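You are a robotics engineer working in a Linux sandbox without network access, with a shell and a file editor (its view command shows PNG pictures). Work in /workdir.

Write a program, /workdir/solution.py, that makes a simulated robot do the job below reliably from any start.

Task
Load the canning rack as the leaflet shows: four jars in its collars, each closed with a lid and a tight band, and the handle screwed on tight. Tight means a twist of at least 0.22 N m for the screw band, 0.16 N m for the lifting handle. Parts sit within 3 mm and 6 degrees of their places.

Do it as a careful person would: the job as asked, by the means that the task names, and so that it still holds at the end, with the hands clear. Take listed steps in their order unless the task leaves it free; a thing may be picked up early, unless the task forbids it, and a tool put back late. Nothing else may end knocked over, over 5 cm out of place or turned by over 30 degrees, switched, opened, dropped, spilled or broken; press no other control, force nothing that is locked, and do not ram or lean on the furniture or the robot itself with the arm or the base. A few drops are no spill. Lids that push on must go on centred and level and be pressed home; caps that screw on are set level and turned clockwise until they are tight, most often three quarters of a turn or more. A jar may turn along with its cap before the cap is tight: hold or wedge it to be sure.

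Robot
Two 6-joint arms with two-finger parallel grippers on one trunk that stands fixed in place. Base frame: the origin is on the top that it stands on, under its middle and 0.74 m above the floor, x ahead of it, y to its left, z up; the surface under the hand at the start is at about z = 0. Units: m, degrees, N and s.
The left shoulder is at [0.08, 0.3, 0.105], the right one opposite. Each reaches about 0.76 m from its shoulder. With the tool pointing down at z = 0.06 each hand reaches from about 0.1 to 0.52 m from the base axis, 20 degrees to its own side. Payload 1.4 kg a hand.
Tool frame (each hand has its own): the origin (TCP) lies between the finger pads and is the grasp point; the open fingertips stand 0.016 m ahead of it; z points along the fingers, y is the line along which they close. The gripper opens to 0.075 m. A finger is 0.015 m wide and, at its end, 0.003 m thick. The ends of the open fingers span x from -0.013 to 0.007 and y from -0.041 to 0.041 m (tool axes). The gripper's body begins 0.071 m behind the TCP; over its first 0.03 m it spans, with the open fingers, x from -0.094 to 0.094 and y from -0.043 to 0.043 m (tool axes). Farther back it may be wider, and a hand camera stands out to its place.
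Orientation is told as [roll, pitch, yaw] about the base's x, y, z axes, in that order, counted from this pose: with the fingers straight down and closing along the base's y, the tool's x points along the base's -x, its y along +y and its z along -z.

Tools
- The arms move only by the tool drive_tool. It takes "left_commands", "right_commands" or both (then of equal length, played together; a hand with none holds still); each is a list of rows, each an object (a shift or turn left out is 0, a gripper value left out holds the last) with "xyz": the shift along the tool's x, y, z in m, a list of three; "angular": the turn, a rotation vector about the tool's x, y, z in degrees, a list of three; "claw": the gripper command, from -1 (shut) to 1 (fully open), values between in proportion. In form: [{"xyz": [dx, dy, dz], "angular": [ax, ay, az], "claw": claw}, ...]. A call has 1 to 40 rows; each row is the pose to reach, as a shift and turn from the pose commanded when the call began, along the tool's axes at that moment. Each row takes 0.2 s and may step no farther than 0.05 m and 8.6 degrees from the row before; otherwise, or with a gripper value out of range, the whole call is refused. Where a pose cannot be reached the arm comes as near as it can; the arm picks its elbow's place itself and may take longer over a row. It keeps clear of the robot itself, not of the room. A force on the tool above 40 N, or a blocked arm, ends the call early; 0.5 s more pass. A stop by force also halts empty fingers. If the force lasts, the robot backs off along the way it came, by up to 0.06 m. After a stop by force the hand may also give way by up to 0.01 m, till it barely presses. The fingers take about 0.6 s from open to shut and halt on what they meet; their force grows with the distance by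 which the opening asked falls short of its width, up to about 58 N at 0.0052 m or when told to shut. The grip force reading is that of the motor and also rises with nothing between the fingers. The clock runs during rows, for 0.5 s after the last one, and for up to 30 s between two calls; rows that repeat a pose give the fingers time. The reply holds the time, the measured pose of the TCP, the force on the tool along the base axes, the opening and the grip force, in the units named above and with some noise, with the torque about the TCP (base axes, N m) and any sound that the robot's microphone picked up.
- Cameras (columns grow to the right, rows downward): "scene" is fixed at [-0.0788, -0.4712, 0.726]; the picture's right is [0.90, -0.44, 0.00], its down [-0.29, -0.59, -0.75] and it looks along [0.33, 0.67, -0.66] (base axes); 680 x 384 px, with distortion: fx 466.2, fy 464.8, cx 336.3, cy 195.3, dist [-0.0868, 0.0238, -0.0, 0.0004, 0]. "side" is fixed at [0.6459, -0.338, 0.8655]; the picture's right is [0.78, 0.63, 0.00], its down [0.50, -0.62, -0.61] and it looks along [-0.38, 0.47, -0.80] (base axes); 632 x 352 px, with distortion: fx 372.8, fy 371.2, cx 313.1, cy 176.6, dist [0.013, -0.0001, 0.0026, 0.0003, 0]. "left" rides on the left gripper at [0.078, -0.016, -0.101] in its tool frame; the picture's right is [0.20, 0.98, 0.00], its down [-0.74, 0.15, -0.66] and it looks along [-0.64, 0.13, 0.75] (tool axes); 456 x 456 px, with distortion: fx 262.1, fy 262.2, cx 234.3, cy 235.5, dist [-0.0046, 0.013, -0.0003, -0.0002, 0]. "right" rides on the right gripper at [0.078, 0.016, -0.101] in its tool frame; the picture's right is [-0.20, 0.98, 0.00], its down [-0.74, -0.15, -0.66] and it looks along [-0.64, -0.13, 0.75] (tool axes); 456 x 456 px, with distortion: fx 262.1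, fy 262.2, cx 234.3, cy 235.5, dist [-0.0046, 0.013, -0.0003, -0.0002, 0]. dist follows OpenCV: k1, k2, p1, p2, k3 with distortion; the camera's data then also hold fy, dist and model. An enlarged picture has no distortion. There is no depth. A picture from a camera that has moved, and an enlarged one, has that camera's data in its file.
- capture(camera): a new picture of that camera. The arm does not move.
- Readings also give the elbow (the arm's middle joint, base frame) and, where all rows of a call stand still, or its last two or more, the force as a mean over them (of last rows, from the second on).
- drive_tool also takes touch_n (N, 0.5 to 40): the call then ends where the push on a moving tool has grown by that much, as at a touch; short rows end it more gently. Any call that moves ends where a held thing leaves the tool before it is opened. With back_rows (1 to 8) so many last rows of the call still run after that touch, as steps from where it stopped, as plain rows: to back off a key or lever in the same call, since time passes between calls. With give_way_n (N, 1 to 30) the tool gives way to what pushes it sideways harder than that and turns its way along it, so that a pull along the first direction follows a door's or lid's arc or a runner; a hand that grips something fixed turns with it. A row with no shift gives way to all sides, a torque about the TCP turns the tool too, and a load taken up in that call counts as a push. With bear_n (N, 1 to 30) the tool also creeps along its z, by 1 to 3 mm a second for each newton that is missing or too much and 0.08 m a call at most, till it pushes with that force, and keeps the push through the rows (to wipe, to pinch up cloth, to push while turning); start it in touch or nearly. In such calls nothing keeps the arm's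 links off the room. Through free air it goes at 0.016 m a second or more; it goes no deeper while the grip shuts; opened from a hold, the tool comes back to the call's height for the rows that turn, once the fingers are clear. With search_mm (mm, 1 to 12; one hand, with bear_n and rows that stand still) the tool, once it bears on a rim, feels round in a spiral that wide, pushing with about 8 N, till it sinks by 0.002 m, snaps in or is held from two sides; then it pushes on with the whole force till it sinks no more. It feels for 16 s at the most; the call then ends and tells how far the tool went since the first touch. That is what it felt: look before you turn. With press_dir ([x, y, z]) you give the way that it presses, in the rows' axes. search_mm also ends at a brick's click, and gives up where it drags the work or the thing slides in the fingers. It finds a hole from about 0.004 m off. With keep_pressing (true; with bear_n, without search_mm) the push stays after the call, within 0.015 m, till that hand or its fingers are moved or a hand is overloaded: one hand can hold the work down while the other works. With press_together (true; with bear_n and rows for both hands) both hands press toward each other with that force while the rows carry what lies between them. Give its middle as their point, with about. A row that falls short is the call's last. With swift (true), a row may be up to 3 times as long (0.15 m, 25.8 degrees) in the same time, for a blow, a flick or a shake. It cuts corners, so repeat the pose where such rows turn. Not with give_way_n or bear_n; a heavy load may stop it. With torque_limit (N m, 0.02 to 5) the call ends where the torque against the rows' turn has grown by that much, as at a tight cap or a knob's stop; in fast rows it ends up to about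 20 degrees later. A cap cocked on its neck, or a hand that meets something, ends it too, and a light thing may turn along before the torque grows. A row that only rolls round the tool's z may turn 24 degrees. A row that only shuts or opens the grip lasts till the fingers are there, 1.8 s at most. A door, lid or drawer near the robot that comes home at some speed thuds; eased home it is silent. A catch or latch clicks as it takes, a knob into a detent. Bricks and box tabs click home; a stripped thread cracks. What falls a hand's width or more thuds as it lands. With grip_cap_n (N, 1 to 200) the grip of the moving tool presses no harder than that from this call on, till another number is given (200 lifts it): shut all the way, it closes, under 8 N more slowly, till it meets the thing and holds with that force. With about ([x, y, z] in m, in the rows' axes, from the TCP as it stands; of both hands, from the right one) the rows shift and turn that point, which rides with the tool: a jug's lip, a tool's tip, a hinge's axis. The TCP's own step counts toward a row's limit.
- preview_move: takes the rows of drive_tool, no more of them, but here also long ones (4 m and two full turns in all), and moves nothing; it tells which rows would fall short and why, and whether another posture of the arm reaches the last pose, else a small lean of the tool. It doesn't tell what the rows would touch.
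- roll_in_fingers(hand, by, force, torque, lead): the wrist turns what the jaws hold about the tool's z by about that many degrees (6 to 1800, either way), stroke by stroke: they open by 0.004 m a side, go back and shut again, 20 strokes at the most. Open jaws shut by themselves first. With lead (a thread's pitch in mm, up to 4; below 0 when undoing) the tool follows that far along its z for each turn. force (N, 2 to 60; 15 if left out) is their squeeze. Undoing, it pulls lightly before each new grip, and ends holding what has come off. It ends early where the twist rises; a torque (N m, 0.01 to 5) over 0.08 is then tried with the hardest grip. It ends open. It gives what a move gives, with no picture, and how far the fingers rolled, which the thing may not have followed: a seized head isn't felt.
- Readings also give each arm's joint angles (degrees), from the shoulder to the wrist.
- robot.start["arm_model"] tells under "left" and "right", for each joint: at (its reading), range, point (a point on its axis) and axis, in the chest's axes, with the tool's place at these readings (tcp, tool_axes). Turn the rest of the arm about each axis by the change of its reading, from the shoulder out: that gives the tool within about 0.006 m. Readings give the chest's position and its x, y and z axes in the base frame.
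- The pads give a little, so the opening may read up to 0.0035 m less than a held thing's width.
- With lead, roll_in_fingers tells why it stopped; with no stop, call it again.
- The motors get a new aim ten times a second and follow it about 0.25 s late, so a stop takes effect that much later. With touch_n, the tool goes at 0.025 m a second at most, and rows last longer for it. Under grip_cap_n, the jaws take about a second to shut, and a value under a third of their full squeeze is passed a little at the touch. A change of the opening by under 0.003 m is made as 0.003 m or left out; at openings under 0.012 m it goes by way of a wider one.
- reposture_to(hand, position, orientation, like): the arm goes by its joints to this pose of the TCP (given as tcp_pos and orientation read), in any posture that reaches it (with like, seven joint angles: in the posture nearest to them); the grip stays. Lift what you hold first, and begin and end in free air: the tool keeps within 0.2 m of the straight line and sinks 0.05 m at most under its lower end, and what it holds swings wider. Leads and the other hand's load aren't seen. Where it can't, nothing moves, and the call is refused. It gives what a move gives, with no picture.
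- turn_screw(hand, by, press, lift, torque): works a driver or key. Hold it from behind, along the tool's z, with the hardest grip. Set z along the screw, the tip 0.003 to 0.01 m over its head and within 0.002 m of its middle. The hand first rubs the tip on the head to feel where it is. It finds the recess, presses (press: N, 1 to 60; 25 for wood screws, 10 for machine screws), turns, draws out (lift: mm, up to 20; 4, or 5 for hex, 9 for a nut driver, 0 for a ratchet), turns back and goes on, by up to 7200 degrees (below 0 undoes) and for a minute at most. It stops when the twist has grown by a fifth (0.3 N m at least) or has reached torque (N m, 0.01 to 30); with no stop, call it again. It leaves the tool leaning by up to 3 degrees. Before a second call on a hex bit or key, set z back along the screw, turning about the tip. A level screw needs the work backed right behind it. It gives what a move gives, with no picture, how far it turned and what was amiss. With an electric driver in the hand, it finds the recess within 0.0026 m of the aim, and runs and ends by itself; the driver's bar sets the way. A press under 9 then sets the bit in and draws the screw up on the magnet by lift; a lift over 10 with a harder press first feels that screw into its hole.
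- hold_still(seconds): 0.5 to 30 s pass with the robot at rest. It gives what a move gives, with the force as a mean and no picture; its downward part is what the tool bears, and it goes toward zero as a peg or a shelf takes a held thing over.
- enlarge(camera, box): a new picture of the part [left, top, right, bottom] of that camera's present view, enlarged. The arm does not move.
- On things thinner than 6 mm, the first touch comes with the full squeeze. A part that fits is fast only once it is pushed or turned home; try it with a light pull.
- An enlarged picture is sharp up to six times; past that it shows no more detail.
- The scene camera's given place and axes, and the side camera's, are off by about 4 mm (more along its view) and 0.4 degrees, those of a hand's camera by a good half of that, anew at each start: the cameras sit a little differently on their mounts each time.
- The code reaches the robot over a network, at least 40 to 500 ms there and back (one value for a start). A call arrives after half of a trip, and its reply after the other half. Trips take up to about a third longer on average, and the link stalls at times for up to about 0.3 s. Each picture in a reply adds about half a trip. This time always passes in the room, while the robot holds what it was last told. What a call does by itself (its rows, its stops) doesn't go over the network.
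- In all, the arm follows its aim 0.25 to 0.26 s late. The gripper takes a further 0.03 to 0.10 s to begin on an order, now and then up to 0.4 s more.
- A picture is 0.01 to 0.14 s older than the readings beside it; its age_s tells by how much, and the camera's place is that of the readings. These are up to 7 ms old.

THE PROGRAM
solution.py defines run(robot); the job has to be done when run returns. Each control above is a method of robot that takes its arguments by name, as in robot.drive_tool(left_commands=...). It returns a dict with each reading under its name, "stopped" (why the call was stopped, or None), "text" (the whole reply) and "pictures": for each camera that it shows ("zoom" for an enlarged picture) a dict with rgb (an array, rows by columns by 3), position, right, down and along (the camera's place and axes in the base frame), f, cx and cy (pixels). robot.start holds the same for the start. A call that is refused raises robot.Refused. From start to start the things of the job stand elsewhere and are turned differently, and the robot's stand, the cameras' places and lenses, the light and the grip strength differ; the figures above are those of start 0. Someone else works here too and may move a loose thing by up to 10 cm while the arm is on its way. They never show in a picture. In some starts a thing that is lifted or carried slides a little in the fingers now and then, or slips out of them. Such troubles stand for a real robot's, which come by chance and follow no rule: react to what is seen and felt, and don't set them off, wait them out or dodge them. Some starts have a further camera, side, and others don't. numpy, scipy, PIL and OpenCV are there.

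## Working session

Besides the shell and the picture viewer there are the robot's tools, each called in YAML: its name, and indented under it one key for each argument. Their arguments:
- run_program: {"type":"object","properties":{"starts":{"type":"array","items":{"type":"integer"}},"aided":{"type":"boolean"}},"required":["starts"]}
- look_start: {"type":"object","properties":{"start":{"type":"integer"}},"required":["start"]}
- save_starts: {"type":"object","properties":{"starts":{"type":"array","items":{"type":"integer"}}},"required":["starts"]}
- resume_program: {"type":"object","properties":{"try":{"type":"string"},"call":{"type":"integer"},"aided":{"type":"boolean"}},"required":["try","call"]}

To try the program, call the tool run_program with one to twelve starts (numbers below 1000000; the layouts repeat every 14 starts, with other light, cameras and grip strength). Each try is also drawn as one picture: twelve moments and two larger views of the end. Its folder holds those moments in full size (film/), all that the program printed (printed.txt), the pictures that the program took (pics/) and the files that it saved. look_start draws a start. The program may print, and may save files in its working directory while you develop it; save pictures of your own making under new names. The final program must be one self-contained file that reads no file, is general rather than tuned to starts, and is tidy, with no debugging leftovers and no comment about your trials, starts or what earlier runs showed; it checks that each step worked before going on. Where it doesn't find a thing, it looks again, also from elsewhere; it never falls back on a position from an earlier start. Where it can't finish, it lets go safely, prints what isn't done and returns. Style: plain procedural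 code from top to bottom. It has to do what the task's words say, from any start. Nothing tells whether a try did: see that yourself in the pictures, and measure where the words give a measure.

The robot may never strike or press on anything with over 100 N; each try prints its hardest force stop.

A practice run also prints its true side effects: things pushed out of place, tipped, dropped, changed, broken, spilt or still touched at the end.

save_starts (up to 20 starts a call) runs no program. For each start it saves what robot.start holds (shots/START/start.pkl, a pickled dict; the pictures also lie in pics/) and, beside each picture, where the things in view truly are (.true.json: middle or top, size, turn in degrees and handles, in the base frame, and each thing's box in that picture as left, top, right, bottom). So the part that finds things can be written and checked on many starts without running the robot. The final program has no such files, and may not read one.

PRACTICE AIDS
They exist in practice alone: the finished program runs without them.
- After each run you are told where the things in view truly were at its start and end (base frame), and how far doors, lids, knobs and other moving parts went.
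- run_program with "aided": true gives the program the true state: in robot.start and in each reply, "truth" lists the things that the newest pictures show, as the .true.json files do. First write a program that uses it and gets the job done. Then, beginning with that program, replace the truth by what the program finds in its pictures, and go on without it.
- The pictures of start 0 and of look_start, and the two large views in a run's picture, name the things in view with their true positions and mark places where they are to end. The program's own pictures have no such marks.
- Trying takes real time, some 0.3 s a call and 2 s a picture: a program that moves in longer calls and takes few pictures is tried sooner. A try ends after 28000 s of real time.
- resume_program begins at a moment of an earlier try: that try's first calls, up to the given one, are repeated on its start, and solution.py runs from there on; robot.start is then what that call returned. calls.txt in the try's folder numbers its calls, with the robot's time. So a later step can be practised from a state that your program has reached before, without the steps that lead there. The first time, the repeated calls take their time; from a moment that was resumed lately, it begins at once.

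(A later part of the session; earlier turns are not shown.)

```bash
cd /workdir && cat src/p2_vision.py
```

```text
# ---------------------------------------------------------------- pictures

def make_view(picture, pose):
    """A picture together with its lens and the pose of its camera."""
    lens = np.array([[picture["f"], 0, picture["cx"]], [0, picture.get("fy", picture["f"]), picture["cy"]],
                     [0, 0, 1]], float)
    return {"rgb": np.asarray(picture["rgb"], np.float32), "lens": lens, "pose": pose,
            "dist": np.array(picture.get("dist", np.zeros(5)), float)}


def fixed_view(picture):
    axes = np.stack([picture["right"], picture["down"], picture["along"]], 1)
    return make_view(picture, (np.array(picture["position"], float), Rotation.from_matrix(axes).as_matrix()))


def project(view, points):
    """Pixel positions of points; those behind the camera or far to its side land outside the picture."""
    local = (np.asarray(points) - view["pose"][0]) @ view["pose"][1]
    depth = np.maximum(local[..., 2], 1e-6)
    x, y = np.clip(local[..., 0] / depth, -2, 2), np.clip(local[..., 1] / depth, -2, 2)
    k1, k2, p1, p2, k3 = view["dist"]
    r2 = x * x + y * y
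    gain = 1 + r2 * (k1 + r2 * (k2 + r2 * k3))
    u = x * gain + 2 * p1 * x * y + p2 * (r2 + 2 * x * x)
    v = y * gain + 2 * p2 * x * y + p1 * (r2 + 2 * y * y)
    lens = view["lens"]
    return np.stack([lens[0, 0] * u + lens[0, 2], lens[1, 1] * v + lens[1, 2]], -1)


def sight_lines(view, pixels):
    flat = cv2.undistortPoints(np.asarray(pixels, float).reshape(-1, 1, 2), view["lens"], view["dist"])
    return unit(np.c_[flat.reshape(-1, 2), np.ones(len(flat))]) @ view["pose"][1].T


def on_level(view, pixels, z):
    """Where the sight lines through pixels meet the level z."""
    lines = sight_lines(view, pixels)
    return view["pose"][0] + lines * ((z - view["pose"][0][2]) / lines[:, 2])[:, None]


def sample(image, pixels):
    """The picture's values at pixel positions given as a rows by columns by 2 array."""
    pixels = pixels.astype(np.float32)
    return cv2.remap(image, pixels[..., 0], pixels[..., 1], cv2.INTER_CUBIC, borderMode=cv2.BORDER_REPLICATE)


def in_picture(view, pixels, border=1):
    rows, columns = view["rgb"].shape[:2]
    return np.all((pixels >= border) & (pixels <= np.array([columns, rows]) - 1 - border), -1)


def level_grid(centre, half, step):
    """Points of a level square about centre: rows run along x and columns along y."""
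    ticks = np.arange(-round(half / step), round(half / step) + 1) * step
    return np.asarray(centre) + np.stack(np.broadcast_arrays(ticks[:, None], ticks[None, :], 0.0), -1)


def circle(radius, count):
    angles = np.arange(count) * 2 * np.pi / count
    return radius * np.stack([np.cos(angles), np.sin(angles), 0 * angles], 1)


# ---------------------------------------------------------------- the rack's holes

def find_holes(view, centre, half):
    """Pixel positions of dark dots of the holes' size on the level of the rack's plate."""
    step = 0.0005
    grid = level_grid(at_height(centre, PLATE_TOP), half, step)
    pixels = project(view, grid)
    grey = np.maximum(sample(view["rgb"], pixels).mean(2), 0) + 8
    shade = np.log(grey)
    smooth = cv2.GaussianBlur(shade, (0, 0), 2.2)
    blob = cv2.GaussianBlur(shade, (0, 0), 5.8) - cv2.GaussianBlur(shade, (0, 0), 2.9)
    inside = ndimage.minimum_filter(in_picture(view, pixels), 17, mode="constant")
    inside[:10], inside[-10:], inside[:, :10], inside[:, -10:] = False, False, False, False
    ring = np.round(circle(8.5, 12)).astype(int)
    down, across = np.mgrid[-7:8, -7:8]
    dots = []
    for row, column in zip(*np.nonzero((blob == ndimage.maximum_filter(blob, 9)) & (blob > 0.05) & inside)):
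        around = np.sort(smooth[row + ring[:, 0], column + ring[:, 1]])
        if around[0] - smooth[row, column] < 0.3:
            continue
        light, dark = np.exp(around[3]), np.exp(smooth[row, column])
        patch = grey[row - 7:row + 8, column - 7:column + 8]
        weight = np.clip(0.75 - (patch - dark) / (light - dark), 0, 0.5) * (np.hypot(down, across) < 7.2)
        shift = np.array([(weight * down).sum(), (weight * across).sum(), 0]) / weight.sum()
        dots.append(grid[row, column] + shift * step)
    return project(view, np.array(dots).reshape(-1, 3))


def grow_lattice(points, seed, side):
    """Number the points that lie on the square lattice through seed with this side, growing outward."""
    mapping = np.array([[side[0], -side[1], seed[0]], [side[1], side[0], seed[1]], [0, 0, 1]])
    for reach, slack in ((1.5, 0.2), (2.5, 0.2), (4, 0.2), (6, 0.2), (9, 0.17), (16, 0.14), (16, 0.1)):
        exact = cv2.perspectiveTransform(points[None], np.linalg.inv(mapping))[0]
        index = np.round(exact)
        good = (np.hypot(*(exact - index).T) < slack) & (np.hypot(*index.T) < reach)
        design = np.c_[index[good], np.ones(good.sum())]
        if good.sum() < 3 or np.linalg.matrix_rank(design) < 3:
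            return np.zeros(len(points), bool), index
        mapping = np.vstack([np.linalg.lstsq(design, points[good], rcond=None)[0].T, [0, 0, 1]])
        if good.sum() >= 14 and np.linalg.svd(index[good] - index[good].mean(0))[1][1] > 4:
            mapping = cv2.findHomography(index[good], points[good])[0]
        if mapping is None or abs(np.linalg.det(mapping)) < 1e-9:
            return np.zeros(len(points), bool), index
    return good, index


def hole_is_hidden(places, eye):
    """Whether holes (in the rack's frame) are missing or hidden from the eye by the boss or a collar."""
    hidden = (np.abs(places[:, :2]).max(1) > HOLE_PITCH * HOLE_ROWS / 2) | (np.hypot(*places[:, :2].T) < BOSS_RADIUS)
    at_rim = places + (eye - places) * (COLLAR_TOP - PLATE_TOP) / (eye[2] - PLATE_TOP)
    for collar in collar_places((np.zeros(3), np.eye(3))):
        foot, rim = np.hypot(*(places - collar)[:, :2].T), np.hypot(*(at_rim - collar)[:, :2].T)
        hidden |= (np.minimum(foot, rim) < COLLAR_OUTER) & (np.maximum(foot, rim) > COLLAR_INNER)
    return hidden


def collar_places(rack):
    corners = np.array([[1, 1, 0], [-1, 1, 0], [-1, -1, 0], [1, -1, 0]]) * COLLAR_OFFSET
    return rack[0] + corners @ rack[1].T


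def solve_camera(view, points, pixels, guess):
    """The camera pose that sees points at pixels, and the median error in pixels."""
    shift, axes = invert(guess)
    spin, shift = cv2.Rodrigues(axes)[0], shift.reshape(3, 1).copy()
    keep = np.ones(len(points), bool)
    for _ in range(3):
        _, spin, shift = cv2.solvePnP(points[keep], pixels[keep], view["lens"], view["dist"], spin, shift, True)
        pose = invert((shift.ravel(), turn(spin.ravel())))
        error = np.hypot(*(project({**view, "pose": pose}, points) - pixels).T)
        keep = error < max(3 * np.median(error), 0.15)
    return pose, np.median(error)


def sight_rack(view, centre, half, known=None, trusted=True):
    """The rack's pose as this view has it, from the holes near centre; None if they do not tell.

    The pose has all six freedoms, so that it shows the error of the camera's pose as well. An earlier
    pose settles which of the four like sides is which and, if trusted, a count of the rows left in doubt.
    """
    pixels = find_holes(view, centre, half)
    if len(pixels) < 10:
        return None
    points = on_level(view, pixels, PLATE_TOP)[:, :2]
    gaps, near = cKDTree(points).query(points, 4)
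    misfit = np.abs(gaps[:, 1:3] / HOLE_PITCH - 1).max(1)
    seeds = np.argsort(misfit + 0.1 * np.abs(gaps[:, 3] / HOLE_PITCH - 1))[:12]
    good, index = max((grow_lattice(points, points[k], points[near[k, 1]] - points[k]) for k in seeds),
                      key=lambda fit: fit[0].sum())
    if good.sum() < 10:
        return None
    points, pixels = points[good], pixels[good]
    lattice = np.c_[index[good] * HOLE_PITCH, np.full(len(points), PLATE_TOP)]
    affine = np.linalg.lstsq(np.c_[lattice[:, :2], np.ones(len(points))], points, rcond=None)[0]
    rough = at_height(affine[2], 0), turn(UP * np.arctan2(affine[0, 1], affine[0, 0]))
    eye, error = solve_camera(view, lattice, pixels, compose(invert(rough), view["pose"]))
    found = compose(view["pose"], invert(eye))
    if error > 0.6 or found[1][2, 2] < np.cos(np.radians(12)) or abs(found[0][2]) > 0.04:
        return None
    choices = []
    for i in np.arange(-HOLE_ROWS, HOLE_ROWS) + 0.5:
        for j in np.arange(-HOLE_ROWS, HOLE_ROWS) + 0.5:
            middle = np.array([i, j, 0]) * HOLE_PITCH
            if (np.abs(lattice - middle).max(1) > HOLE_PITCH * HOLE_ROWS / 2).sum() > 3:
                continue
            place = found[0] + found[1] @ middle
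            misses = hole_is_hidden(lattice - middle, eye[0] - middle).sum()
            moved = known is None or not trusted or np.hypot(*(place - known[0])[:2]) > HOLE_PITCH / 2
            choices.append((misses + 3.5 * moved, misses, place))
    choices.sort(key=lambda choice: choice[0])
    if not choices or choices[0][1] > 0.15 * len(lattice) or (choices[1:] and choices[1][0] - choices[0][0] < 3):
        return None
    quarters = [found[1] @ turn(UP * k * np.pi / 2) for k in range(4)]
    axes = max(quarters, key=lambda m: m[:, 0] @ (np.eye(3) if known is None else known[1])[:, 0])
    return choices[0][2], axes


def levelled(pose):
    return at_height(pose[0], 0), turn(UP * np.arctan2(pose[1][1, 0] - pose[1][0, 1], pose[1][0, 0] + pose[1][1, 1]))



# ---------------------------------------------------------------- outlines

def edges_of(view):
    """The picture's thin edges, as unit vectors at twice the angle of their normals; faint ones shorter."""
    if "edges" not in view:
        blur = np.clip(view["lens"][0, 0] / 350, 1.0, 2.2)
        shade = cv2.GaussianBlur(np.log(view["rgb"] + 20), (0, 0), blur)
        slope = cv2.Sobel(shade, -1, 1, 0, scale=blur / 8) + 1j * cv2.Sobel(shade, -1, 0, 1, scale=blur / 8)
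        doubled = (slope ** 2).sum(2)
        size, normal = np.sqrt(np.abs(doubled)), np.exp(0.5j * np.angle(doubled))
        pixels = np.dstack(np.meshgrid(np.arange(size.shape[1]), np.arange(size.shape[0])))
        across = np.dstack([normal.real, normal.imag])
        ridge = (size >= sample(size, pixels + across)) & (size > sample(size, pixels - across))
        edges = normal ** 2 * ridge * np.clip(size / 0.06, 0, 1) * np.abs(across).max(2) ** -1
        view["edges"] = np.dstack([edges.real, edges.imag]).astype(np.float32)
    return view["edges"]


def edge_support(view, points, tangents, slack):
    """For each point of an outline: about 1 if an edge runs along it within slack pixels, else about 0."""
    field = cv2.GaussianBlur(edges_of(view), (0, 0), slack) * np.float32(np.sqrt(2 * np.pi) * slack)
    pixels = project(view, points)
    way = project(view, points + 1e-4 * tangents) - pixels
    doubled = np.exp(2j * np.arctan2(way[..., 0], -way[..., 1]))
    found = np.stack([ndimage.map_coordinates(field[..., k], [pixels[..., 1], pixels[..., 0]], order=1) for k in (0, 1)])
    return np.clip(found[0] * doubled.real + found[1] * doubled.imag, -1, 1)


def outline(kind, places, axes, eye):
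    """Points and tangents of the outline that a part shows the eye, for arrays of its place and axis."""
    angles = (np.arange(32) + 0.5) * np.pi / 16
    marks = [(height, radius, np.cos(angle), np.sin(angle), 0, 0) for height, radius, low, high in RIMS[kind]
             for angle in angles[::1 if radius > 0.012 else 2] if low <= np.cos(angle) <= high]
    for low, first, high, last in FLANKS.get(kind, []):
        marks += [(low + part * (high - low), first + part * (last - first), 0, side, 1, (last - first) / (high - low))
                  for part in np.linspace(0, 1, int((high - low) / 0.006) + 3) for side in (-1, 1)]
    height, radius, cosine, sine, flank, slope = np.array(marks).T[..., None]
    axes = np.asarray(axes)[..., None, :]
    middles = np.asarray(places)[..., None, :] + height * axes
    along = ((middles - eye) * axes).sum(-1, keepdims=True)
    off = middles - eye - along * axes
    grazing = np.clip((slope * along - radius) / np.linalg.norm(off, axis=-1, keepdims=True), -1, 1)
    cosine, sine = np.where(flank, grazing, cosine), np.where(flank, sine * np.sqrt(1 - grazing ** 2), sine)
    outward = cosine * unit(off) + sine * np.cross(axes, unit(off))
    return middles + radius * outward, np.where(flank, axes + slope * outward, np.cross(axes, outward))


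def hand_mask(view):
    """Which pixels of a hand camera's picture show the hand itself or what it holds."""
    if "mask" not in view:
        mask = np.zeros(view["rgb"].shape[:2], np.uint8)
        own = {**view, "pose": camera_mount(view["hand"], np.zeros(17))}
        half = view["opening"] / 2
        corners = [(FINGER_CORNERS + [0, half, 0]) * [1, side, 1] for side in (-1, 1)]
        corners.append(np.array([[x, y, -0.058] for x in (0.007, -0.5) for y in (-0.1, 0.1)] + [[0.007, 0, -0.09]]))
        if view["held"]:
            corners.append(outline(view["held"]["kind"], view["held"]["place"], view["held"]["axis"], own["pose"][0])[0])
        for each in corners:
            cv2.fillConvexPoly(mask, cv2.convexHull(project(own, each).astype(np.int32)), 1)
        view["mask"] = ndimage.distance_transform_edt(mask == 0) < 0.04 * view["lens"][0, 0]
    return view["mask"]


def lookup(view, image, points):
    """An image's values at the pixels where the view has these points; zero outside the picture."""
    pixels = project(view, points)
    return ndimage.map_coordinates(image, [pixels[..., 1] + 0.5, pixels[..., 0] + 0.5], order=0, prefilter=False)


def outline_score(view, kind, places, axes, slack):
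    """The mean support of a part's outline; what the view cannot see of it counts for nothing."""
    points, tangents = outline(kind, places, axes, view["pose"][0])
    return (edge_support(view, points, tangents, slack) * lookup(view, ~hand_mask(view), points)).mean(-1)


def climb(score, count, pixels, least_slack=1.0):
    """The values, count of them, at which score(values, slack) is highest, and that score.

    The search goes from coarse to fine; a value of one stands for a move of about that many pixels.
    """
    ticks = np.stack(np.meshgrid(*[np.arange(-2, 3)] * count), -1).reshape(-1, count)
    values, scale = np.zeros(count), 1.0
    while scale * pixels > 0.15 * least_slack:
        scores = score(values + scale * ticks, max(least_slack, 1.2 * scale * pixels))
        values = values + scale * ticks[scores.argmax()]
        scale /= 2
    return values, scores.max()


def fit_part(view, part, shifts=np.eye(3)[:2], depth=False, swings=(), pivot=0.0, doubt=0.004):
    """The part fitted to the view from a guess that is off by doubt at most, with its score.

    It may move along shifts, with depth also toward the camera, and swing about the point pivot up its axis.
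    """
    kind, axis = part["kind"], part["axis"]
    sight = part["place"] + axis * RIMS[kind][0][0] - view["pose"][0]
    pixel = np.linalg.norm(sight) / view["lens"][0, 0]
    step = max(1.5 * pixel, doubt / 4)
    shifts = np.array([step * shift for shift in shifts] + [0.012 * sight] * depth).reshape(-1, 3)
    swings = np.reshape(swings, (-1, 3)) * step / 0.05

    def placed(values):
        turned = unit(axis + values[..., len(shifts):] @ swings)
        return part["place"] + values[..., :len(shifts)] @ shifts + (axis - turned) * pivot, turned

    values, score = climb(lambda values, slack: outline_score(view, kind, *placed(values), slack),
                          len(shifts) + len(swings), step / pixel, max(1.0, 0.0003 / pixel))
    return {**part, **dict(zip(("place", "axis"), placed(values))), "score": score}


def fit_resting(view, part, depth=False):
    """fit_part for a part that stands or lies on something level."""
    if part["axis"][2] > 0.5:
        return fit_part(view, part, depth=depth)
    return fit_part(view, part, swings=np.cross(UP, part["axis"]), pivot=LENGTH[part["kind"]] / 2)


def fit_either_way_up(view, part):
    """fit_resting for a part seen from close by, which may prove to be the other way up or, if flat, to lie higher."""
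    kind = part["kind"]
    fits = [fit_resting(view, {**part, "kind": each}, depth) for each in (kind, TURNED.get(kind)) if each
            for depth in (False, True)[:1 + kind.endswith(("lid", "band"))]]
    return max(fits, key=lambda fit: fit["score"] * (0.85 if fit["kind"].startswith("upturned") else 1))


def fit_held(view, part, closing):
    """fit_part for a round part that may have slid between the fingers or, if flat, tipped about their line."""
    level, height, flat = unit(np.cross(closing, UP)), GRIPS[part["kind"]]["height"], part["kind"] != "jar"
    ahead, down, tip = np.mgrid[-0.008:0.009:0.002, -0.004:0.021:0.002, -0.4 * flat:0.4 * flat + 0.01:0.08].reshape(3, -1, 1)
    axes = unit(part["axis"] + tip * level)
    places = part["place"] + ahead * level - down * UP + (part["axis"] - axes) * height
    scores = outline_score(view, part["kind"], places, axes, 5) - (np.abs(ahead) + np.abs(down) + 0.04 * np.abs(tip))[:, 0]
    slid = max((fit_part(view, {**part, "place": places[k], "axis": axes[k]}, depth=True, swings=[level] * flat, pivot=height)
                for k in np.argsort(-scores)[:2]), key=lambda fit: fit["score"])
    plain = fit_part(view, part, depth=True)
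    return slid if slid["score"] > plain["score"] + (0.12 if flat else 0.04) else plain


def fit_knob(view, handle, shifts, doubt=0.01):
    """The handle, seen from its top, shifted to where the view has its knob."""
    return {**fit_part(view, {**handle, "kind": "knob"}, shifts, doubt=doubt), "kind": "handle"}


def fit_socket(view, handle, swings):
    """The handle, seen from its top, swung about its knob to where the view has its socket."""
    length = HANDLE_LENGTH - KNOB_MIDDLE
    axes = unit(handle["axis"] + np.mgrid[-0.024:0.024:0.0005, -0.005:0.005:0.0005].reshape(2, -1).T @ swings / length)
    places = handle["place"] + (handle["axis"] - axes) * length
    best = outline_score(view, "socket", places, axes, 1.5).argmax()
    guess = {**handle, "kind": "socket", "place": places[best], "axis": axes[best]}
    return {**fit_part(view, guess, [], False, swings / 4, length, 0), "kind": "handle"}


def upright(kind, place):
    return {"kind": kind, "place": np.asarray(place, float), "axis": UP}


# ---------------------------------------------------------------- colours and finding parts

def chroma_of(view):
    """Log ratios of red to green and of green to blue."""
    shade = np.log(cv2.GaussianBlur(view["rgb"], (0, 0), 1.2) + 8)
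    return shade[..., :2] - shade[..., 1:]


def bench_chroma(views):
    """The commonest warm chroma in these views, which is the bench's."""
    chroma = np.concatenate([chroma_of(view)[~hand_mask(view)][::7] for view in views])
    counts, first, second = np.histogram2d(*chroma.T, [np.arange(0, 0.6, 0.01), np.arange(0.18, 1, 0.01)])
    row, column = np.unravel_index(ndimage.gaussian_filter(counts, 3).argmax(), counts.shape)
    return np.array([first[row], second[column]]) + 0.005


def colours_of(view, bench):
    """Masks of the colours that tell the parts apart, judged against the bench's chroma."""
    red, yellow = np.moveaxis(chroma_of(view) - bench, 2, 0)
    hue = red - 0.35 * yellow
    grey = cv2.GaussianBlur(view["rgb"].mean(2), (0, 0), 1.2)
    free = ~hand_mask(view)
    glare = view["rgb"][..., 0] > 238
    wood = free & (hue < 0.08) & (hue > -0.07 - 0.07 * glare) & (yellow > -0.1) & (yellow < 0.45)
    light = np.median(grey[wood]) if wood.any() else 128
    return {"wood": wood & (grey > 0.25 * light), "red": free & (hue > 0.25), "ruddy": free & (hue > 0.12),
            "gold": free & (hue < -0.065) & (yellow > -0.2), "dark": free & (grey < 0.5 * light) & (yellow < 0.05),
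            "grey": free & (yellow < -0.12) & (hue < 0.1)}


def share(view, mask, places, offsets):
    """For each place, the share of the points at these offsets from it that have the mask's colour."""
    return lookup(view, mask, np.asarray(places)[..., None, :] + offsets).mean(-1)


def has_colour(view, colours, kind, places):
    """Whether a standing part of this kind at each of these places fits the colours that the view has there."""
    return np.all([share(view, colours[name], places, np.concatenate([circle(radius, 8) + UP * z for radius, z in rings])) > least
                   for name, rings, least in COLOURS[kind]], 0)


def level_places(view, z, stride):
    """Points of the level z behind every stride-th pixel, up to 65 degrees off the vertical."""
    rows, columns = np.nonzero(~hand_mask(view)[::stride, ::stride])
    lines = sight_lines(view, stride * np.c_[columns, rows])
    lines = lines[lines[:, 2] < -np.cos(np.radians(65))]
    return view["pose"][0] + lines * ((z - view["pose"][0][2]) / lines[:, 2:])


def best_fits(view, kind, places, axes):
    """Fits from the best of these guesses that lie apart from each other."""
    found = []
    scores = outline_score(view, kind, places, axes, 1.6) if len(places) else np.zeros(0)
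    while len(scores) and scores.max() > 0.225 and len(found) < 8:
        best = scores.argmax()
        found.append(fit_resting(view, {"kind": kind, "place": places[best], "axis": axes[best]}))
        scores[np.linalg.norm(places - places[best], axis=1) < LENGTH.get(kind, 0.015) + 0.02] = 0
    return [part for part in found if part["score"] > LEAST_SCORE[kind]]


def find_round_parts(view, colours, kinds):
    found = []
    for kind, z in [(kind, 0) for kind in kinds] + [("lid", PEDESTAL_TOP)] * ("lid" in kinds):
        top = UP * RIMS[kind][0][0]
        places = level_places(view, z + top[2], 2) - top
        places = places[has_colour(view, colours, kind, places)]
        found += best_fits(view, kind, places, np.tile(UP, (len(places), 1)))
    return found


def find_fallen_jars(view, colours, standing):
    """Jars that lie on their sides, away from the parts that are clearly seen standing."""
    middles = np.unique(np.round(level_places(view, RADIUS["jar"], 2) / 0.002) * 0.002, axis=0)
    middles = middles[share(view, colours["ruddy"], middles, circle(0.019, 10)) > 0.85]
    for part in standing:
        middles = middles[(np.hypot(*(middles - part["place"])[:, :2].T) > 0.045) | (part["score"] < 0.5)]
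    middles = middles[::len(middles) // 300 + 1]
    axes = np.tile(circle(1, 48), (len(middles), 1))
    return best_fits(view, "fallen jar", np.repeat(middles, 48, 0) - axes * LENGTH["fallen jar"] / 2, axes)


def colours_along(view, colours, sockets, axes):
    """For lying handles: the shares of grey and of dark along the shaft, and of bench on either side of it."""
    shaft = np.linspace(0.005, 0.075, 8)[:, None] * axes[..., None, :]
    aside = 0.015 * np.cross(UP, axes)[..., None, :]
    return [share(view, colours[name], sockets, shaft + side * aside)
            for name, side in (("grey", 0), ("dark", 0), ("wood", -1), ("wood", 1))]


def find_handle(view, colours):
    """The handle lies on its black knob and its socket; its axis runs from the socket to the knob."""
    knobs = level_places(view, KNOB_RADIUS, 3)
    knobs = knobs[(share(view, colours["dark"], knobs, circle(0.007, 8)) > 0.7)
                  & (share(view, colours["dark"], knobs, circle(0.026, 12)) < 0.55)]
    axes = unit(circle(1, 120) + UP * 0.06)
    sockets = knobs[:, None] - axes * (HANDLE_LENGTH - KNOB_MIDDLE)
    grey, _, *sides = colours_along(view, colours, sockets, axes)
    fitting = (grey > 0.6) & (np.add(*sides) > 0.6)
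    found = []
    for handle in best_fits(view, "handle", sockets[fitting], np.broadcast_to(axes, sockets.shape)[fitting]):
        _, dark, *sides = colours_along(view, colours, handle["place"], handle["axis"])
        if handle["score"] > 0.55 or (dark < 0.3 and min(sides) > 0.2):
            found.append(handle)
    return found
```

```bash
cd /workdir && cat src/p7_carry.py
```

```text
# ---------------------------------------------------------------- choosing grips

LEANS = np.radians([0, 10, -10, 20, 28, 36])
ROLLS = np.radians(np.arange(-112, 113, 16))
COSTLY = 12
DETOUR = {"jar": 2, "lid": 6, "band": 1.5, "handle": 3}  # the cost of setting a part down to grip it anew
# How high over its seat a part may be let go; how far aside and how high it may be seen afterwards.
DROP = {"jar": 0.012, "lid": 0.01, "band": 0.005}
PLAY = {"jar": (0.006, 0.004), "lid": (0.007, 0.006), "band": (0.008, 0.004)}
UNDER = {"jar": "collar", "lid": "jar", "band": "lid"}


def tip_height(pose, opening):
    """The height of the lowest corner of the fingertips."""
    tips = np.concatenate([(FINGER_CORNERS[:4] + [0, opening / 2, 0]) * [1, side, 1] for side in (-1, 1)])
    return pose[0][2] + (tips @ pose[1][2]).min()


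def grip_pose(part, axes):
    """The pose with these axes in which a part is gripped, drawn back as far as what lies under it demands."""
    grip = GRIPS[part["kind"]]
    position = part["place"] + part["axis"] * grip["height"] - axes[:, 2] * grip["ahead"]
    floor = part.get("floor", part["place"][2] if part["place"][2] < 0.005 else 0)
    if part["kind"] == "handle":  # the fingers' slanted edges need room on the shaft
        position += part["axis"] * 0.009 * np.sign(part["axis"] @ axes[:, 0])
    return position + axes[:, 2] * max(floor - tip_height((position, axes), grip["opening"]), 0) / axes[2, 2], axes


def held_by(pose, part, grip=None):
    """The part in the frame of a tool at this pose, whose axes are kept as those that hold it level."""
    return {**moved_part(invert(pose), part), "level": pose[1], "grip": grip or part["kind"]}


def way_up(arm, pose, kind):
    """The highest pose straight above this one that the arm reaches, and the pose to hover at."""
    height = max(HOVER[kind], pose[0][2] + 0.04)
    above = [(at_height(pose[0], z), pose[1]) for z in np.linspace(height, pose[0][2] + 0.035, 7)]
    back = 0.5 * (height - pose[0][2]) * pose[1][:, 2] * [1, 1, 0] / pose[1][2, 2]
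    return (next((each for each in above if reaches(arm, each, 0.04)), None),
            within_reach(arm, (at_height(pose[0] + back, height), pose[1])))


def pose_cost(world, arm, obstacles, pose, held):
    """How crowded and how strained the way down to a pose is, with open fingers and with the part in them."""
    room = joint_room(joints_for(arm, pose))
    above, hover = way_up(arm, pose, held["kind"]) if room > 0.05 else (None, None)
    if above is None:
        return np.inf
    balls = tool_balls(arm, GRIPS[held["kind"]]["opening"], held)
    way = joint_path([joints_for(arm, each) for each in (pose, above, hover)], np.radians(12))
    costs = [crowding(world, obstacles, arm_balls(arm, q, balls)) for q in way[1:]]
    costs.append(crowding(world, obstacles, arm_balls(arm, way[0], hand_balls(arm["hand"], GRIPS[held["kind"]]["opening"]))))
    failures = sum(np.linalg.norm(pose[0] - other[0]) < 0.02 and np.linalg.norm(turn_between(pose[1], other[1])) < 0.5
                   for other in world["failed"])
    return max(costs) + max(1 - room / 0.2, 0) + 0.1 * abs(way[0][5]) + 5 * apart(above[0], hover[0]) + 2 * failures ** 2


def best_pose(world, arm, held, middle):
    """The least cost of having the held part level with its middle at a point, and the pose for that."""
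    obstacles = obstacles_for(world, arm, middle, parked=True)
    yaw = bearing(arm["hand"], middle)[0] - np.arctan2(-held["level"][0, 1], held["level"][1, 1])
    poses = [(middle - axes @ middle_of(held), axes) for axes in (turn(UP * (yaw + roll)) @ held["level"] for roll in ROLLS)]
    return min(((pose_cost(world, arm, obstacles, pose, held), pose) for pose in poses), key=lambda choice: choice[0])


def grip_choices(world, part):
    """For each arm and lean: the arm, the cost of holding an upright part where it is, and the pose."""
    return [(arm, *best_pose(world, arm, held_by(grip_pose(part, tool_axes(0, lean)), part), part["place"]))
            for arm in world["arms"].values() for lean in LEANS]


def next_errand(world, parts, slots):
    """The part to fetch next, the arm and pose to grip it with, and its slot; no slot means: bring it nearer."""
    kind = parts[0]["kind"]
    sources = [grip_choices(world, part) for part in parts]
    targets = [grip_choices(world, upright(kind, slot_foot(world, slot, kind))) for slot in slots]
    leaning = np.tile((LEANS / np.radians(20)) ** 2 + 0.3 * (LEANS != 0), 2)
    errands = {}
    for i, source in enumerate(sources):
        lifting = leaning + [cost for _, cost, _ in source]
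        for j, target in enumerate(targets):
            direct = lifting + leaning + [cost for _, cost, _ in target]
            detour = lifting.min() + min(leaning + [cost for _, cost, _ in target]) + DETOUR[kind]
            best = direct.argmin() if direct.min() <= detour else lifting.argmin()
            errands[i, j] = (min(direct.min(), detour, 1000), lifting[best] - leaning[best], leaning[best],
                             (parts[i], source[best][0], source[best][2], slots[j] if direct.min() <= detour else None))
    pairs = zip(*linear_sum_assignment([[errands[i, j][0] for j in range(len(slots))] for i in range(len(parts))]))
    _, lifting, _, errand = min((errands[pair] for pair in pairs), key=lambda each: each[1] - 0.5 * each[2])
    if lifting > COSTLY:
        forget(world, errand[0])
        raise RuntimeError(f"no {kind} can be gripped without knocking something")
    return errand


def free_spot(world, arms, kind):
    """The roomiest place on the bench that these arms reach well."""
    room = np.minimum.reduce([world["to_low"], world["to_tall"] - 0.05, world["to_pot"] - 0.07])
    for x, y, radius, top in obstacles_for(world, arms[0])[0]:
        room = np.minimum(room, np.hypot(MAP_GRID[..., 0] - x, MAP_GRID[..., 1] - y) - radius - min(top, 0.1) / 3)
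    room = np.minimum(room, 0.09 if kind == "handle" else 0.065)
    for arm in arms:
        distance = np.linalg.norm(MAP_GRID - arm_base(arm["hand"]), axis=2)
        room -= np.maximum(0.12 - MAP_GRID[..., 0], 0)
        room -= 0.4 * np.maximum(distance - 0.41, 0) + 0.02 * np.abs(distance - 0.3) + (distance > 0.5)
    return MAP_GRID[np.unravel_index(room.argmax(), room.shape)]


# ---------------------------------------------------------------- picking up and setting down

def raised(pose, by):
    return pose[0] + UP * by, pose[1]


def holds(arm, grip=None):
    """Whether the fingers stand as far apart as the held part is wide."""
    return abs(reading(arm, "gripper_width") - GRIPS[grip or arm["held"]["grip"]]["width"]) < 0.0045


def rise(arm, kind):
    """Go straight up and on to the hovering height. Returns why it stopped, or None."""
    now = tcp_pose(arm)
    above, hover = way_up(arm, now, kind)
    steps = [] if above is None else [(position, now[1]) for position in np.linspace(now[0], above[0], 4)[1:]]
    return follow(arm, [joints_for(arm, pose) for pose in steps + [hover]], 0.018)


def look_round(world, arm):
    view = look(arm)
    note_bench(world, view)
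    note_parts(world, view)
    draw_map(world)
    return view


def recount_slots(world, arm, kind):
    """Look over the whole rack for parts of this kind that have come to sit in open slots."""
    view = find_rack_again(world, arm)
    for slot in open_slots(world, kind):
        seen = fit_resting(view, upright(kind, set_down_place(world, slot, kind)))
        if seen["score"] > LEAST_SCORE[kind] and has_colour(view, colours_in(world, view), kind, seen["place"]):
            world["load"][slot] = kind


def let_slip(world, arm):
    """The part has left the fingers: open them and see where it went."""
    kind, arm["held"] = arm["held"]["kind"], None
    set_fingers(arm, OPENING)
    here = at_height(tcp_pose(arm)[0], 0)
    travel(world, arm, within_reach(arm, looking_pose(arm, here, 0.17, np.radians(15))))
    look_round(world, arm)
    if kind in UNDER and over_rack(world, here, 0.05):
        recount_slots(world, arm, kind)


def seen_again(world, arm, part):
    """A loose part as a new look from here has it, or None if it is no longer in its place."""
    forget(world, part)
    view = look_round(world, arm)
    seen = next((other for other in world["parts"] if clashes(part, other)), None) or fit_resting(view, part)
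    same = seen["kind"] in (part["kind"], TURNED.get(part["kind"])) and apart(seen["place"], part["place"]) < 0.012
    return seen if same and seen["score"] > 0.28 else None


def close_on(arm, part, pose):
    """Go down from above to a part, correcting the pose by a close look, and grip it. Returns whether it is held."""
    kind, grip = part["kind"], GRIPS[part["kind"]]
    above, hover = way_up(arm, pose, kind)
    top = HEIGHT.get(kind, 0.012)
    clear = part["place"][2] + top + 0.011 - tip_height(pose, grip["opening"])
    if slide(arm, above or hover, claw=claw_for(grip["opening"])) or slide(arm, raised(grip_pose(part, pose[1]), clear)):
        return False
    view = look_at(arm, middle_of(part) + UP * 0.7 * top, 0.07 if kind == "handle" else 0.045)
    seen = fit_either_way_up(view, part)
    pose = grip_pose(seen, turn(UP * np.cross(part["axis"], seen["axis"])[2]) @ pose[1])
    to_bench = tip_height(pose, grip["opening"]) < 0.0045
    if seen["score"] < 0.25 or settle(arm, raised(pose, clear)) > 0.005:
        return False
    left = creep(arm, pose, -UP, 0.003 * to_bench)
    if left < 0.005:
        settle(arm, raised(pose, (left + 0.0005) * to_bench), 0.0012, 2)
        set_fingers(arm, 0, grip_cap_n=grip["force"])
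        if holds(arm, kind):
            arm["held"] = held_by(pose, seen)
        else:
            set_fingers(arm, grip["opening"])
    return arm["held"] is not None


def pick_up(world, arm, part, pose):
    """Grip a loose part and lift it. Returns whether it is in the hand."""
    kind, held, planned = part["kind"], held_by(pose, part), part["axis"]
    travel(world, arm, way_up(arm, pose, kind)[1], OPENING)
    if not over_rack(world, part["place"]):
        part = seen_again(world, arm, part)
    world["failed"].append(pose)
    if part is None or pose_cost(world, arm, obstacles_for(world, arm, middle_of(part)), pose, held) > 2 * COSTLY:
        return False
    gripped = close_on(arm, part, (pose[0], turn(UP * np.cross(planned, part["axis"])[2]) @ pose[1]))
    forget(world, part)
    rise(arm, kind)
    if not gripped:
        look_round(world, arm)
    elif holds(arm):
        world["failed"].pop()
    else:
        let_slip(world, arm)
    return arm["held"] is not None


def measure_held(arm):
    """See where exactly the held part sits in the fingers. Returns whether it is still held level."""
    pose = tcp_pose(arm)
    part = moved_part(pose, arm["held"])
    if part["kind"] == "handle":
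        view = {**look_at(arm, middle_of(part), 0.055), "held": None}
        knob = fit_knob(view, part, pose[1].T[:2])
        seen = fit_socket(view, knob if knob["score"] > 0.12 else part, pose[1].T[:2])
    else:
        view = {**look_at(arm, part["place"] + 0.6 * UP * HEIGHT[part["kind"]], 0.045), "held": None}
        seen = fit_held(view, part, pose[1][:, 1])
    if seen["score"] > 0.25:
        arm["held"] = moved_part(invert(pose), seen)
    tilt = np.cross(arm["held"]["level"] @ arm["held"]["axis"], UP)
    if part["kind"] == "handle" or np.linalg.norm(tilt) < np.radians(3):
        return True
    arm["held"]["level"] = turn(tilt) @ arm["held"]["level"]
    return False


def lower(arm, pose, clear, close=0.005):
    """Come to rest that far above a pose, then go down till it touches. Returns the height left."""
    if slide(arm, raised(pose, clear), 0.015) or settle(arm, raised(pose, clear), 0.0005) > 0.005:
        return np.inf
    return creep(arm, pose, -UP, 0.003, close)


def feel_home(arm, pose):
    """Feel round for the opening with a held part that rests on a rim. Returns the height left."""
    drive(arm, [{}] * 3, bear_n=4, search_mm=4, press_dir=(-UP @ tcp_pose(arm)[1]).tolist())
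    drive(arm, [{}] * 8, give_way_n=1)
    return tcp_pose(arm)[0][2] - pose[0][2]


def let_go(arm):
    """Open the fingers and go up. Returns the part as it was left."""
    part = moved_part(tcp_pose(arm), arm["held"])
    arm["held"] = None
    set_fingers(arm, min(GRIPS[part["grip"]]["width"] + 0.016, OPENING))
    rise(arm, part["kind"])
    return part


def set_aside(world, arm, taker):
    """Set the held part down on a free spot of the bench where the arm taker reaches it."""
    held = arm["held"]
    slope = (held["level"] @ held["axis"])[2]
    height = slope * LENGTH.get(held["kind"], 0) / 2 + RADIUS.get(held["kind"], 0.009) * np.sqrt(max(1 - slope ** 2, 0))
    cost, pose = best_pose(world, arm, held, at_height(free_spot(world, [arm, taker], held["kind"]), height))
    if cost > COSTLY:
        cost, pose = best_pose(world, arm, held, at_height(free_spot(world, [arm], held["kind"]), height))
    above, hover = way_up(arm, pose, held["kind"])
    if travel(world, arm, hover):
        return let_slip(world, arm)
    if (slide(arm, above or hover) or lower(arm, pose, 0.02, 0.012) > 0.02) and holds(arm):
        world["failed"].append(pose)
        rise(arm, held["kind"])
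        raise RuntimeError(f"the {held['kind']} could not be set down")
    if not holds(arm):
        return let_slip(world, arm)
    part = let_go(arm)
    part = part if part["kind"] == "handle" else upright(part["kind"], at_height(part["place"], 0))
    world["parts"].append({**part, "merit": 0})
    look_round(world, arm)


def open_slots(world, kind):
    return [slot for slot, top in enumerate(world["load"]) if top == UNDER[kind]]


def set_down_place(world, slot, kind):
    return slot_foot(world, slot, kind) + UP * THREAD_TRAVEL * (kind == "band")


def look_into_slot(world, arm, slot, hover):
    """What is topmost in the slot, seen from beside it so that the held part hides none of it; or None."""
    sides = [within_reach(arm, (hover[0] + side * 0.06 * hover[1][:, 1] - 0.012 * hover[1][:, 0] * [1, 1, 0], hover[1]))
             for side in (-1, 1)]
    obstacles, balls = obstacles_for(world, arm, parked=True), tool_balls(arm)
    pose = min(sides, key=lambda side: crowding(world, obstacles, arm_balls(arm, joints_for(arm, side), balls))
               + 10 * apart(side[0], world["rack"][0]) - 30 * abs((side[0] - hover[0]) @ hover[1][:, 1]))
    if travel(world, arm, pose):
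        return None
    track_rack(world, look(arm))
    top = upright(world["load"][slot], slot_foot(world, slot, world["load"][slot]))
    view = look_at(arm, top["place"] + UP * HEIGHT[top["kind"]], 0.045)
    seen = fit_resting(view, top)
    in_sight = lookup(view, ~hand_mask(view), outline(top["kind"], top["place"], UP, view["pose"][0])[0]).mean()
    return seen if seen["score"] > np.clip(0.4 * in_sight, 0.15, 0.28) else None


def put_in_slot(world, arm, slot):
    """Put the held part into its place in the rack. Returns whether it is seen to sit there."""
    kind, under = arm["held"]["kind"], world["load"][slot]
    seat = set_down_place(world, slot, kind)[2]
    for _ in range(5):
        cost, pose = best_pose(world, arm, arm["held"], set_down_place(world, slot, kind))
        if cost > COSTLY or not holds(arm) or world["load"][slot] != under:
            break
        above, hover = way_up(arm, pose, kind)
        below = look_into_slot(world, arm, slot, hover)
        if not holds(arm):
            break
        if below is None:
            world["failed"].append(pose)
            recount_slots(world, arm, kind)
            continue
        if slide(arm, hover) or not measure_held(arm):
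            continue
        pose = at_height(below["place"], seat) - pose[1] @ arm["held"]["place"], pose[1]
        slide(arm, above)
        left = lower(arm, pose, SEAT[under] + HEIGHT[under] + 0.008 - seat, DROP[kind])
        if kind != "lid" and DROP[kind] <= left < 0.025 and holds(arm):
            left = feel_home(arm, pose)
        if left < DROP[kind] and holds(arm):
            let_go(arm)
            return sits_in_slot(world, arm, slot, upright(kind, at_height(below["place"], seat)))
        world["failed"].append(pose)
        rise(arm, kind)
    if holds(arm):
        set_aside(world, arm, nearer_arm(world, world["rack"][0]))
    else:
        let_slip(world, arm)
    return False


def sits_in_slot(world, arm, slot, part):
    """Check a part that was just let go. One that sits askew is listed as loose, to be taken again."""
    kind = part["kind"]
    view = look_at(arm, part["place"] + UP * HEIGHT[kind], 0.06)
    places = level_grid(part["place"], 0.015, 0.001).reshape(-1, 3)
    seen = fit_part(view, upright(kind, places[outline_score(view, kind, places, UP, 4).argmax()]), depth=kind != "jar")
    if seen["score"] < 0.25 or not has_colour(view, colours_in(world, view), kind, seen["place"]):
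        look_round(world, arm)
        recount_slots(world, arm, kind)
    elif apart(seen["place"], part["place"]) > PLAY[kind][0] or seen["place"][2] > part["place"][2] + PLAY[kind][1]:
        world["parts"].append({**seen, "merit": 2, "floor": (SEAT["jar"] + HEIGHT["jar"] + 0.001) * (kind != "jar")})
    else:
        world["load"][slot] = kind
    return world["load"][slot] == kind


def nearer_arm(world, point):
    return min(world["arms"].values(), key=lambda arm: bearing(arm["hand"], point)[1])


def stand_up(world, jar):
    """Grip a fallen jar with the fingers slanting toward its foot, and set it down on that foot."""
    arm = nearer_arm(world, jar["place"])
    lean = np.radians(np.clip(140 * (bearing(arm["hand"], jar["place"])[1] - 0.37), 0, 35))
    travel(world, arm, within_reach(arm, looking_pose(arm, middle_of(jar), 0.14, lean)), OPENING)
    forget(world, jar)
    look_round(world, arm)
    choices = []
    for jar, arm, slant in product([part for part in world["parts"] if part["kind"] == "fallen jar"],
                                   world["arms"].values(), (46, 38, 30, 24, -14, -22, -30, -38)):
        toward = -np.sign(slant) * jar["axis"]
        pose = grip_pose(jar, tool_axes(np.arctan2(toward[1], toward[0]), np.radians(slant)))
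        lean = np.clip(slant - 90 * np.sign(slant), -42, 52)
        cost = pose_cost(world, arm, obstacles_for(world, arm, middle_of(jar), True), pose, held_by(pose, jar))
        choices.append((cost + (90 - abs(slant - lean)) / 8, jar, arm, pose, lean))
    if choices:
        cost, jar, arm, pose, lean = min(choices, key=lambda choice: choice[0])
        if cost > COSTLY:
            raise RuntimeError("a fallen jar is out of reach")
        if pick_up(world, arm, jar, pose):
            arm["held"].update(kind="jar", level=tool_axes(0, np.radians(lean)))
            set_aside(world, arm, nearer_arm(world, world["rack"][0]))


def fill_slot(world, kind):
    """Fetch one part of this kind and put it into the rack, or at least nearer to it."""
    slots = open_slots(world, kind)
    parts = loose_parts(world, kind, len(slots))
    if not parts:
        raise RuntimeError(f"no further {kind} was found")
    fallen = [part for part in parts if part["kind"] != kind]
    if fallen:
        return stand_up(world, fallen[0])
    part, arm, pose, slot = next_errand(world, parts, slots)
    if not pick_up(world, arm, part, pose):
        return
    if slot is None:
        set_aside(world, arm, nearer_arm(world, world["rack"][0]))
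    else:
        put_in_slot(world, arm, slot)
```

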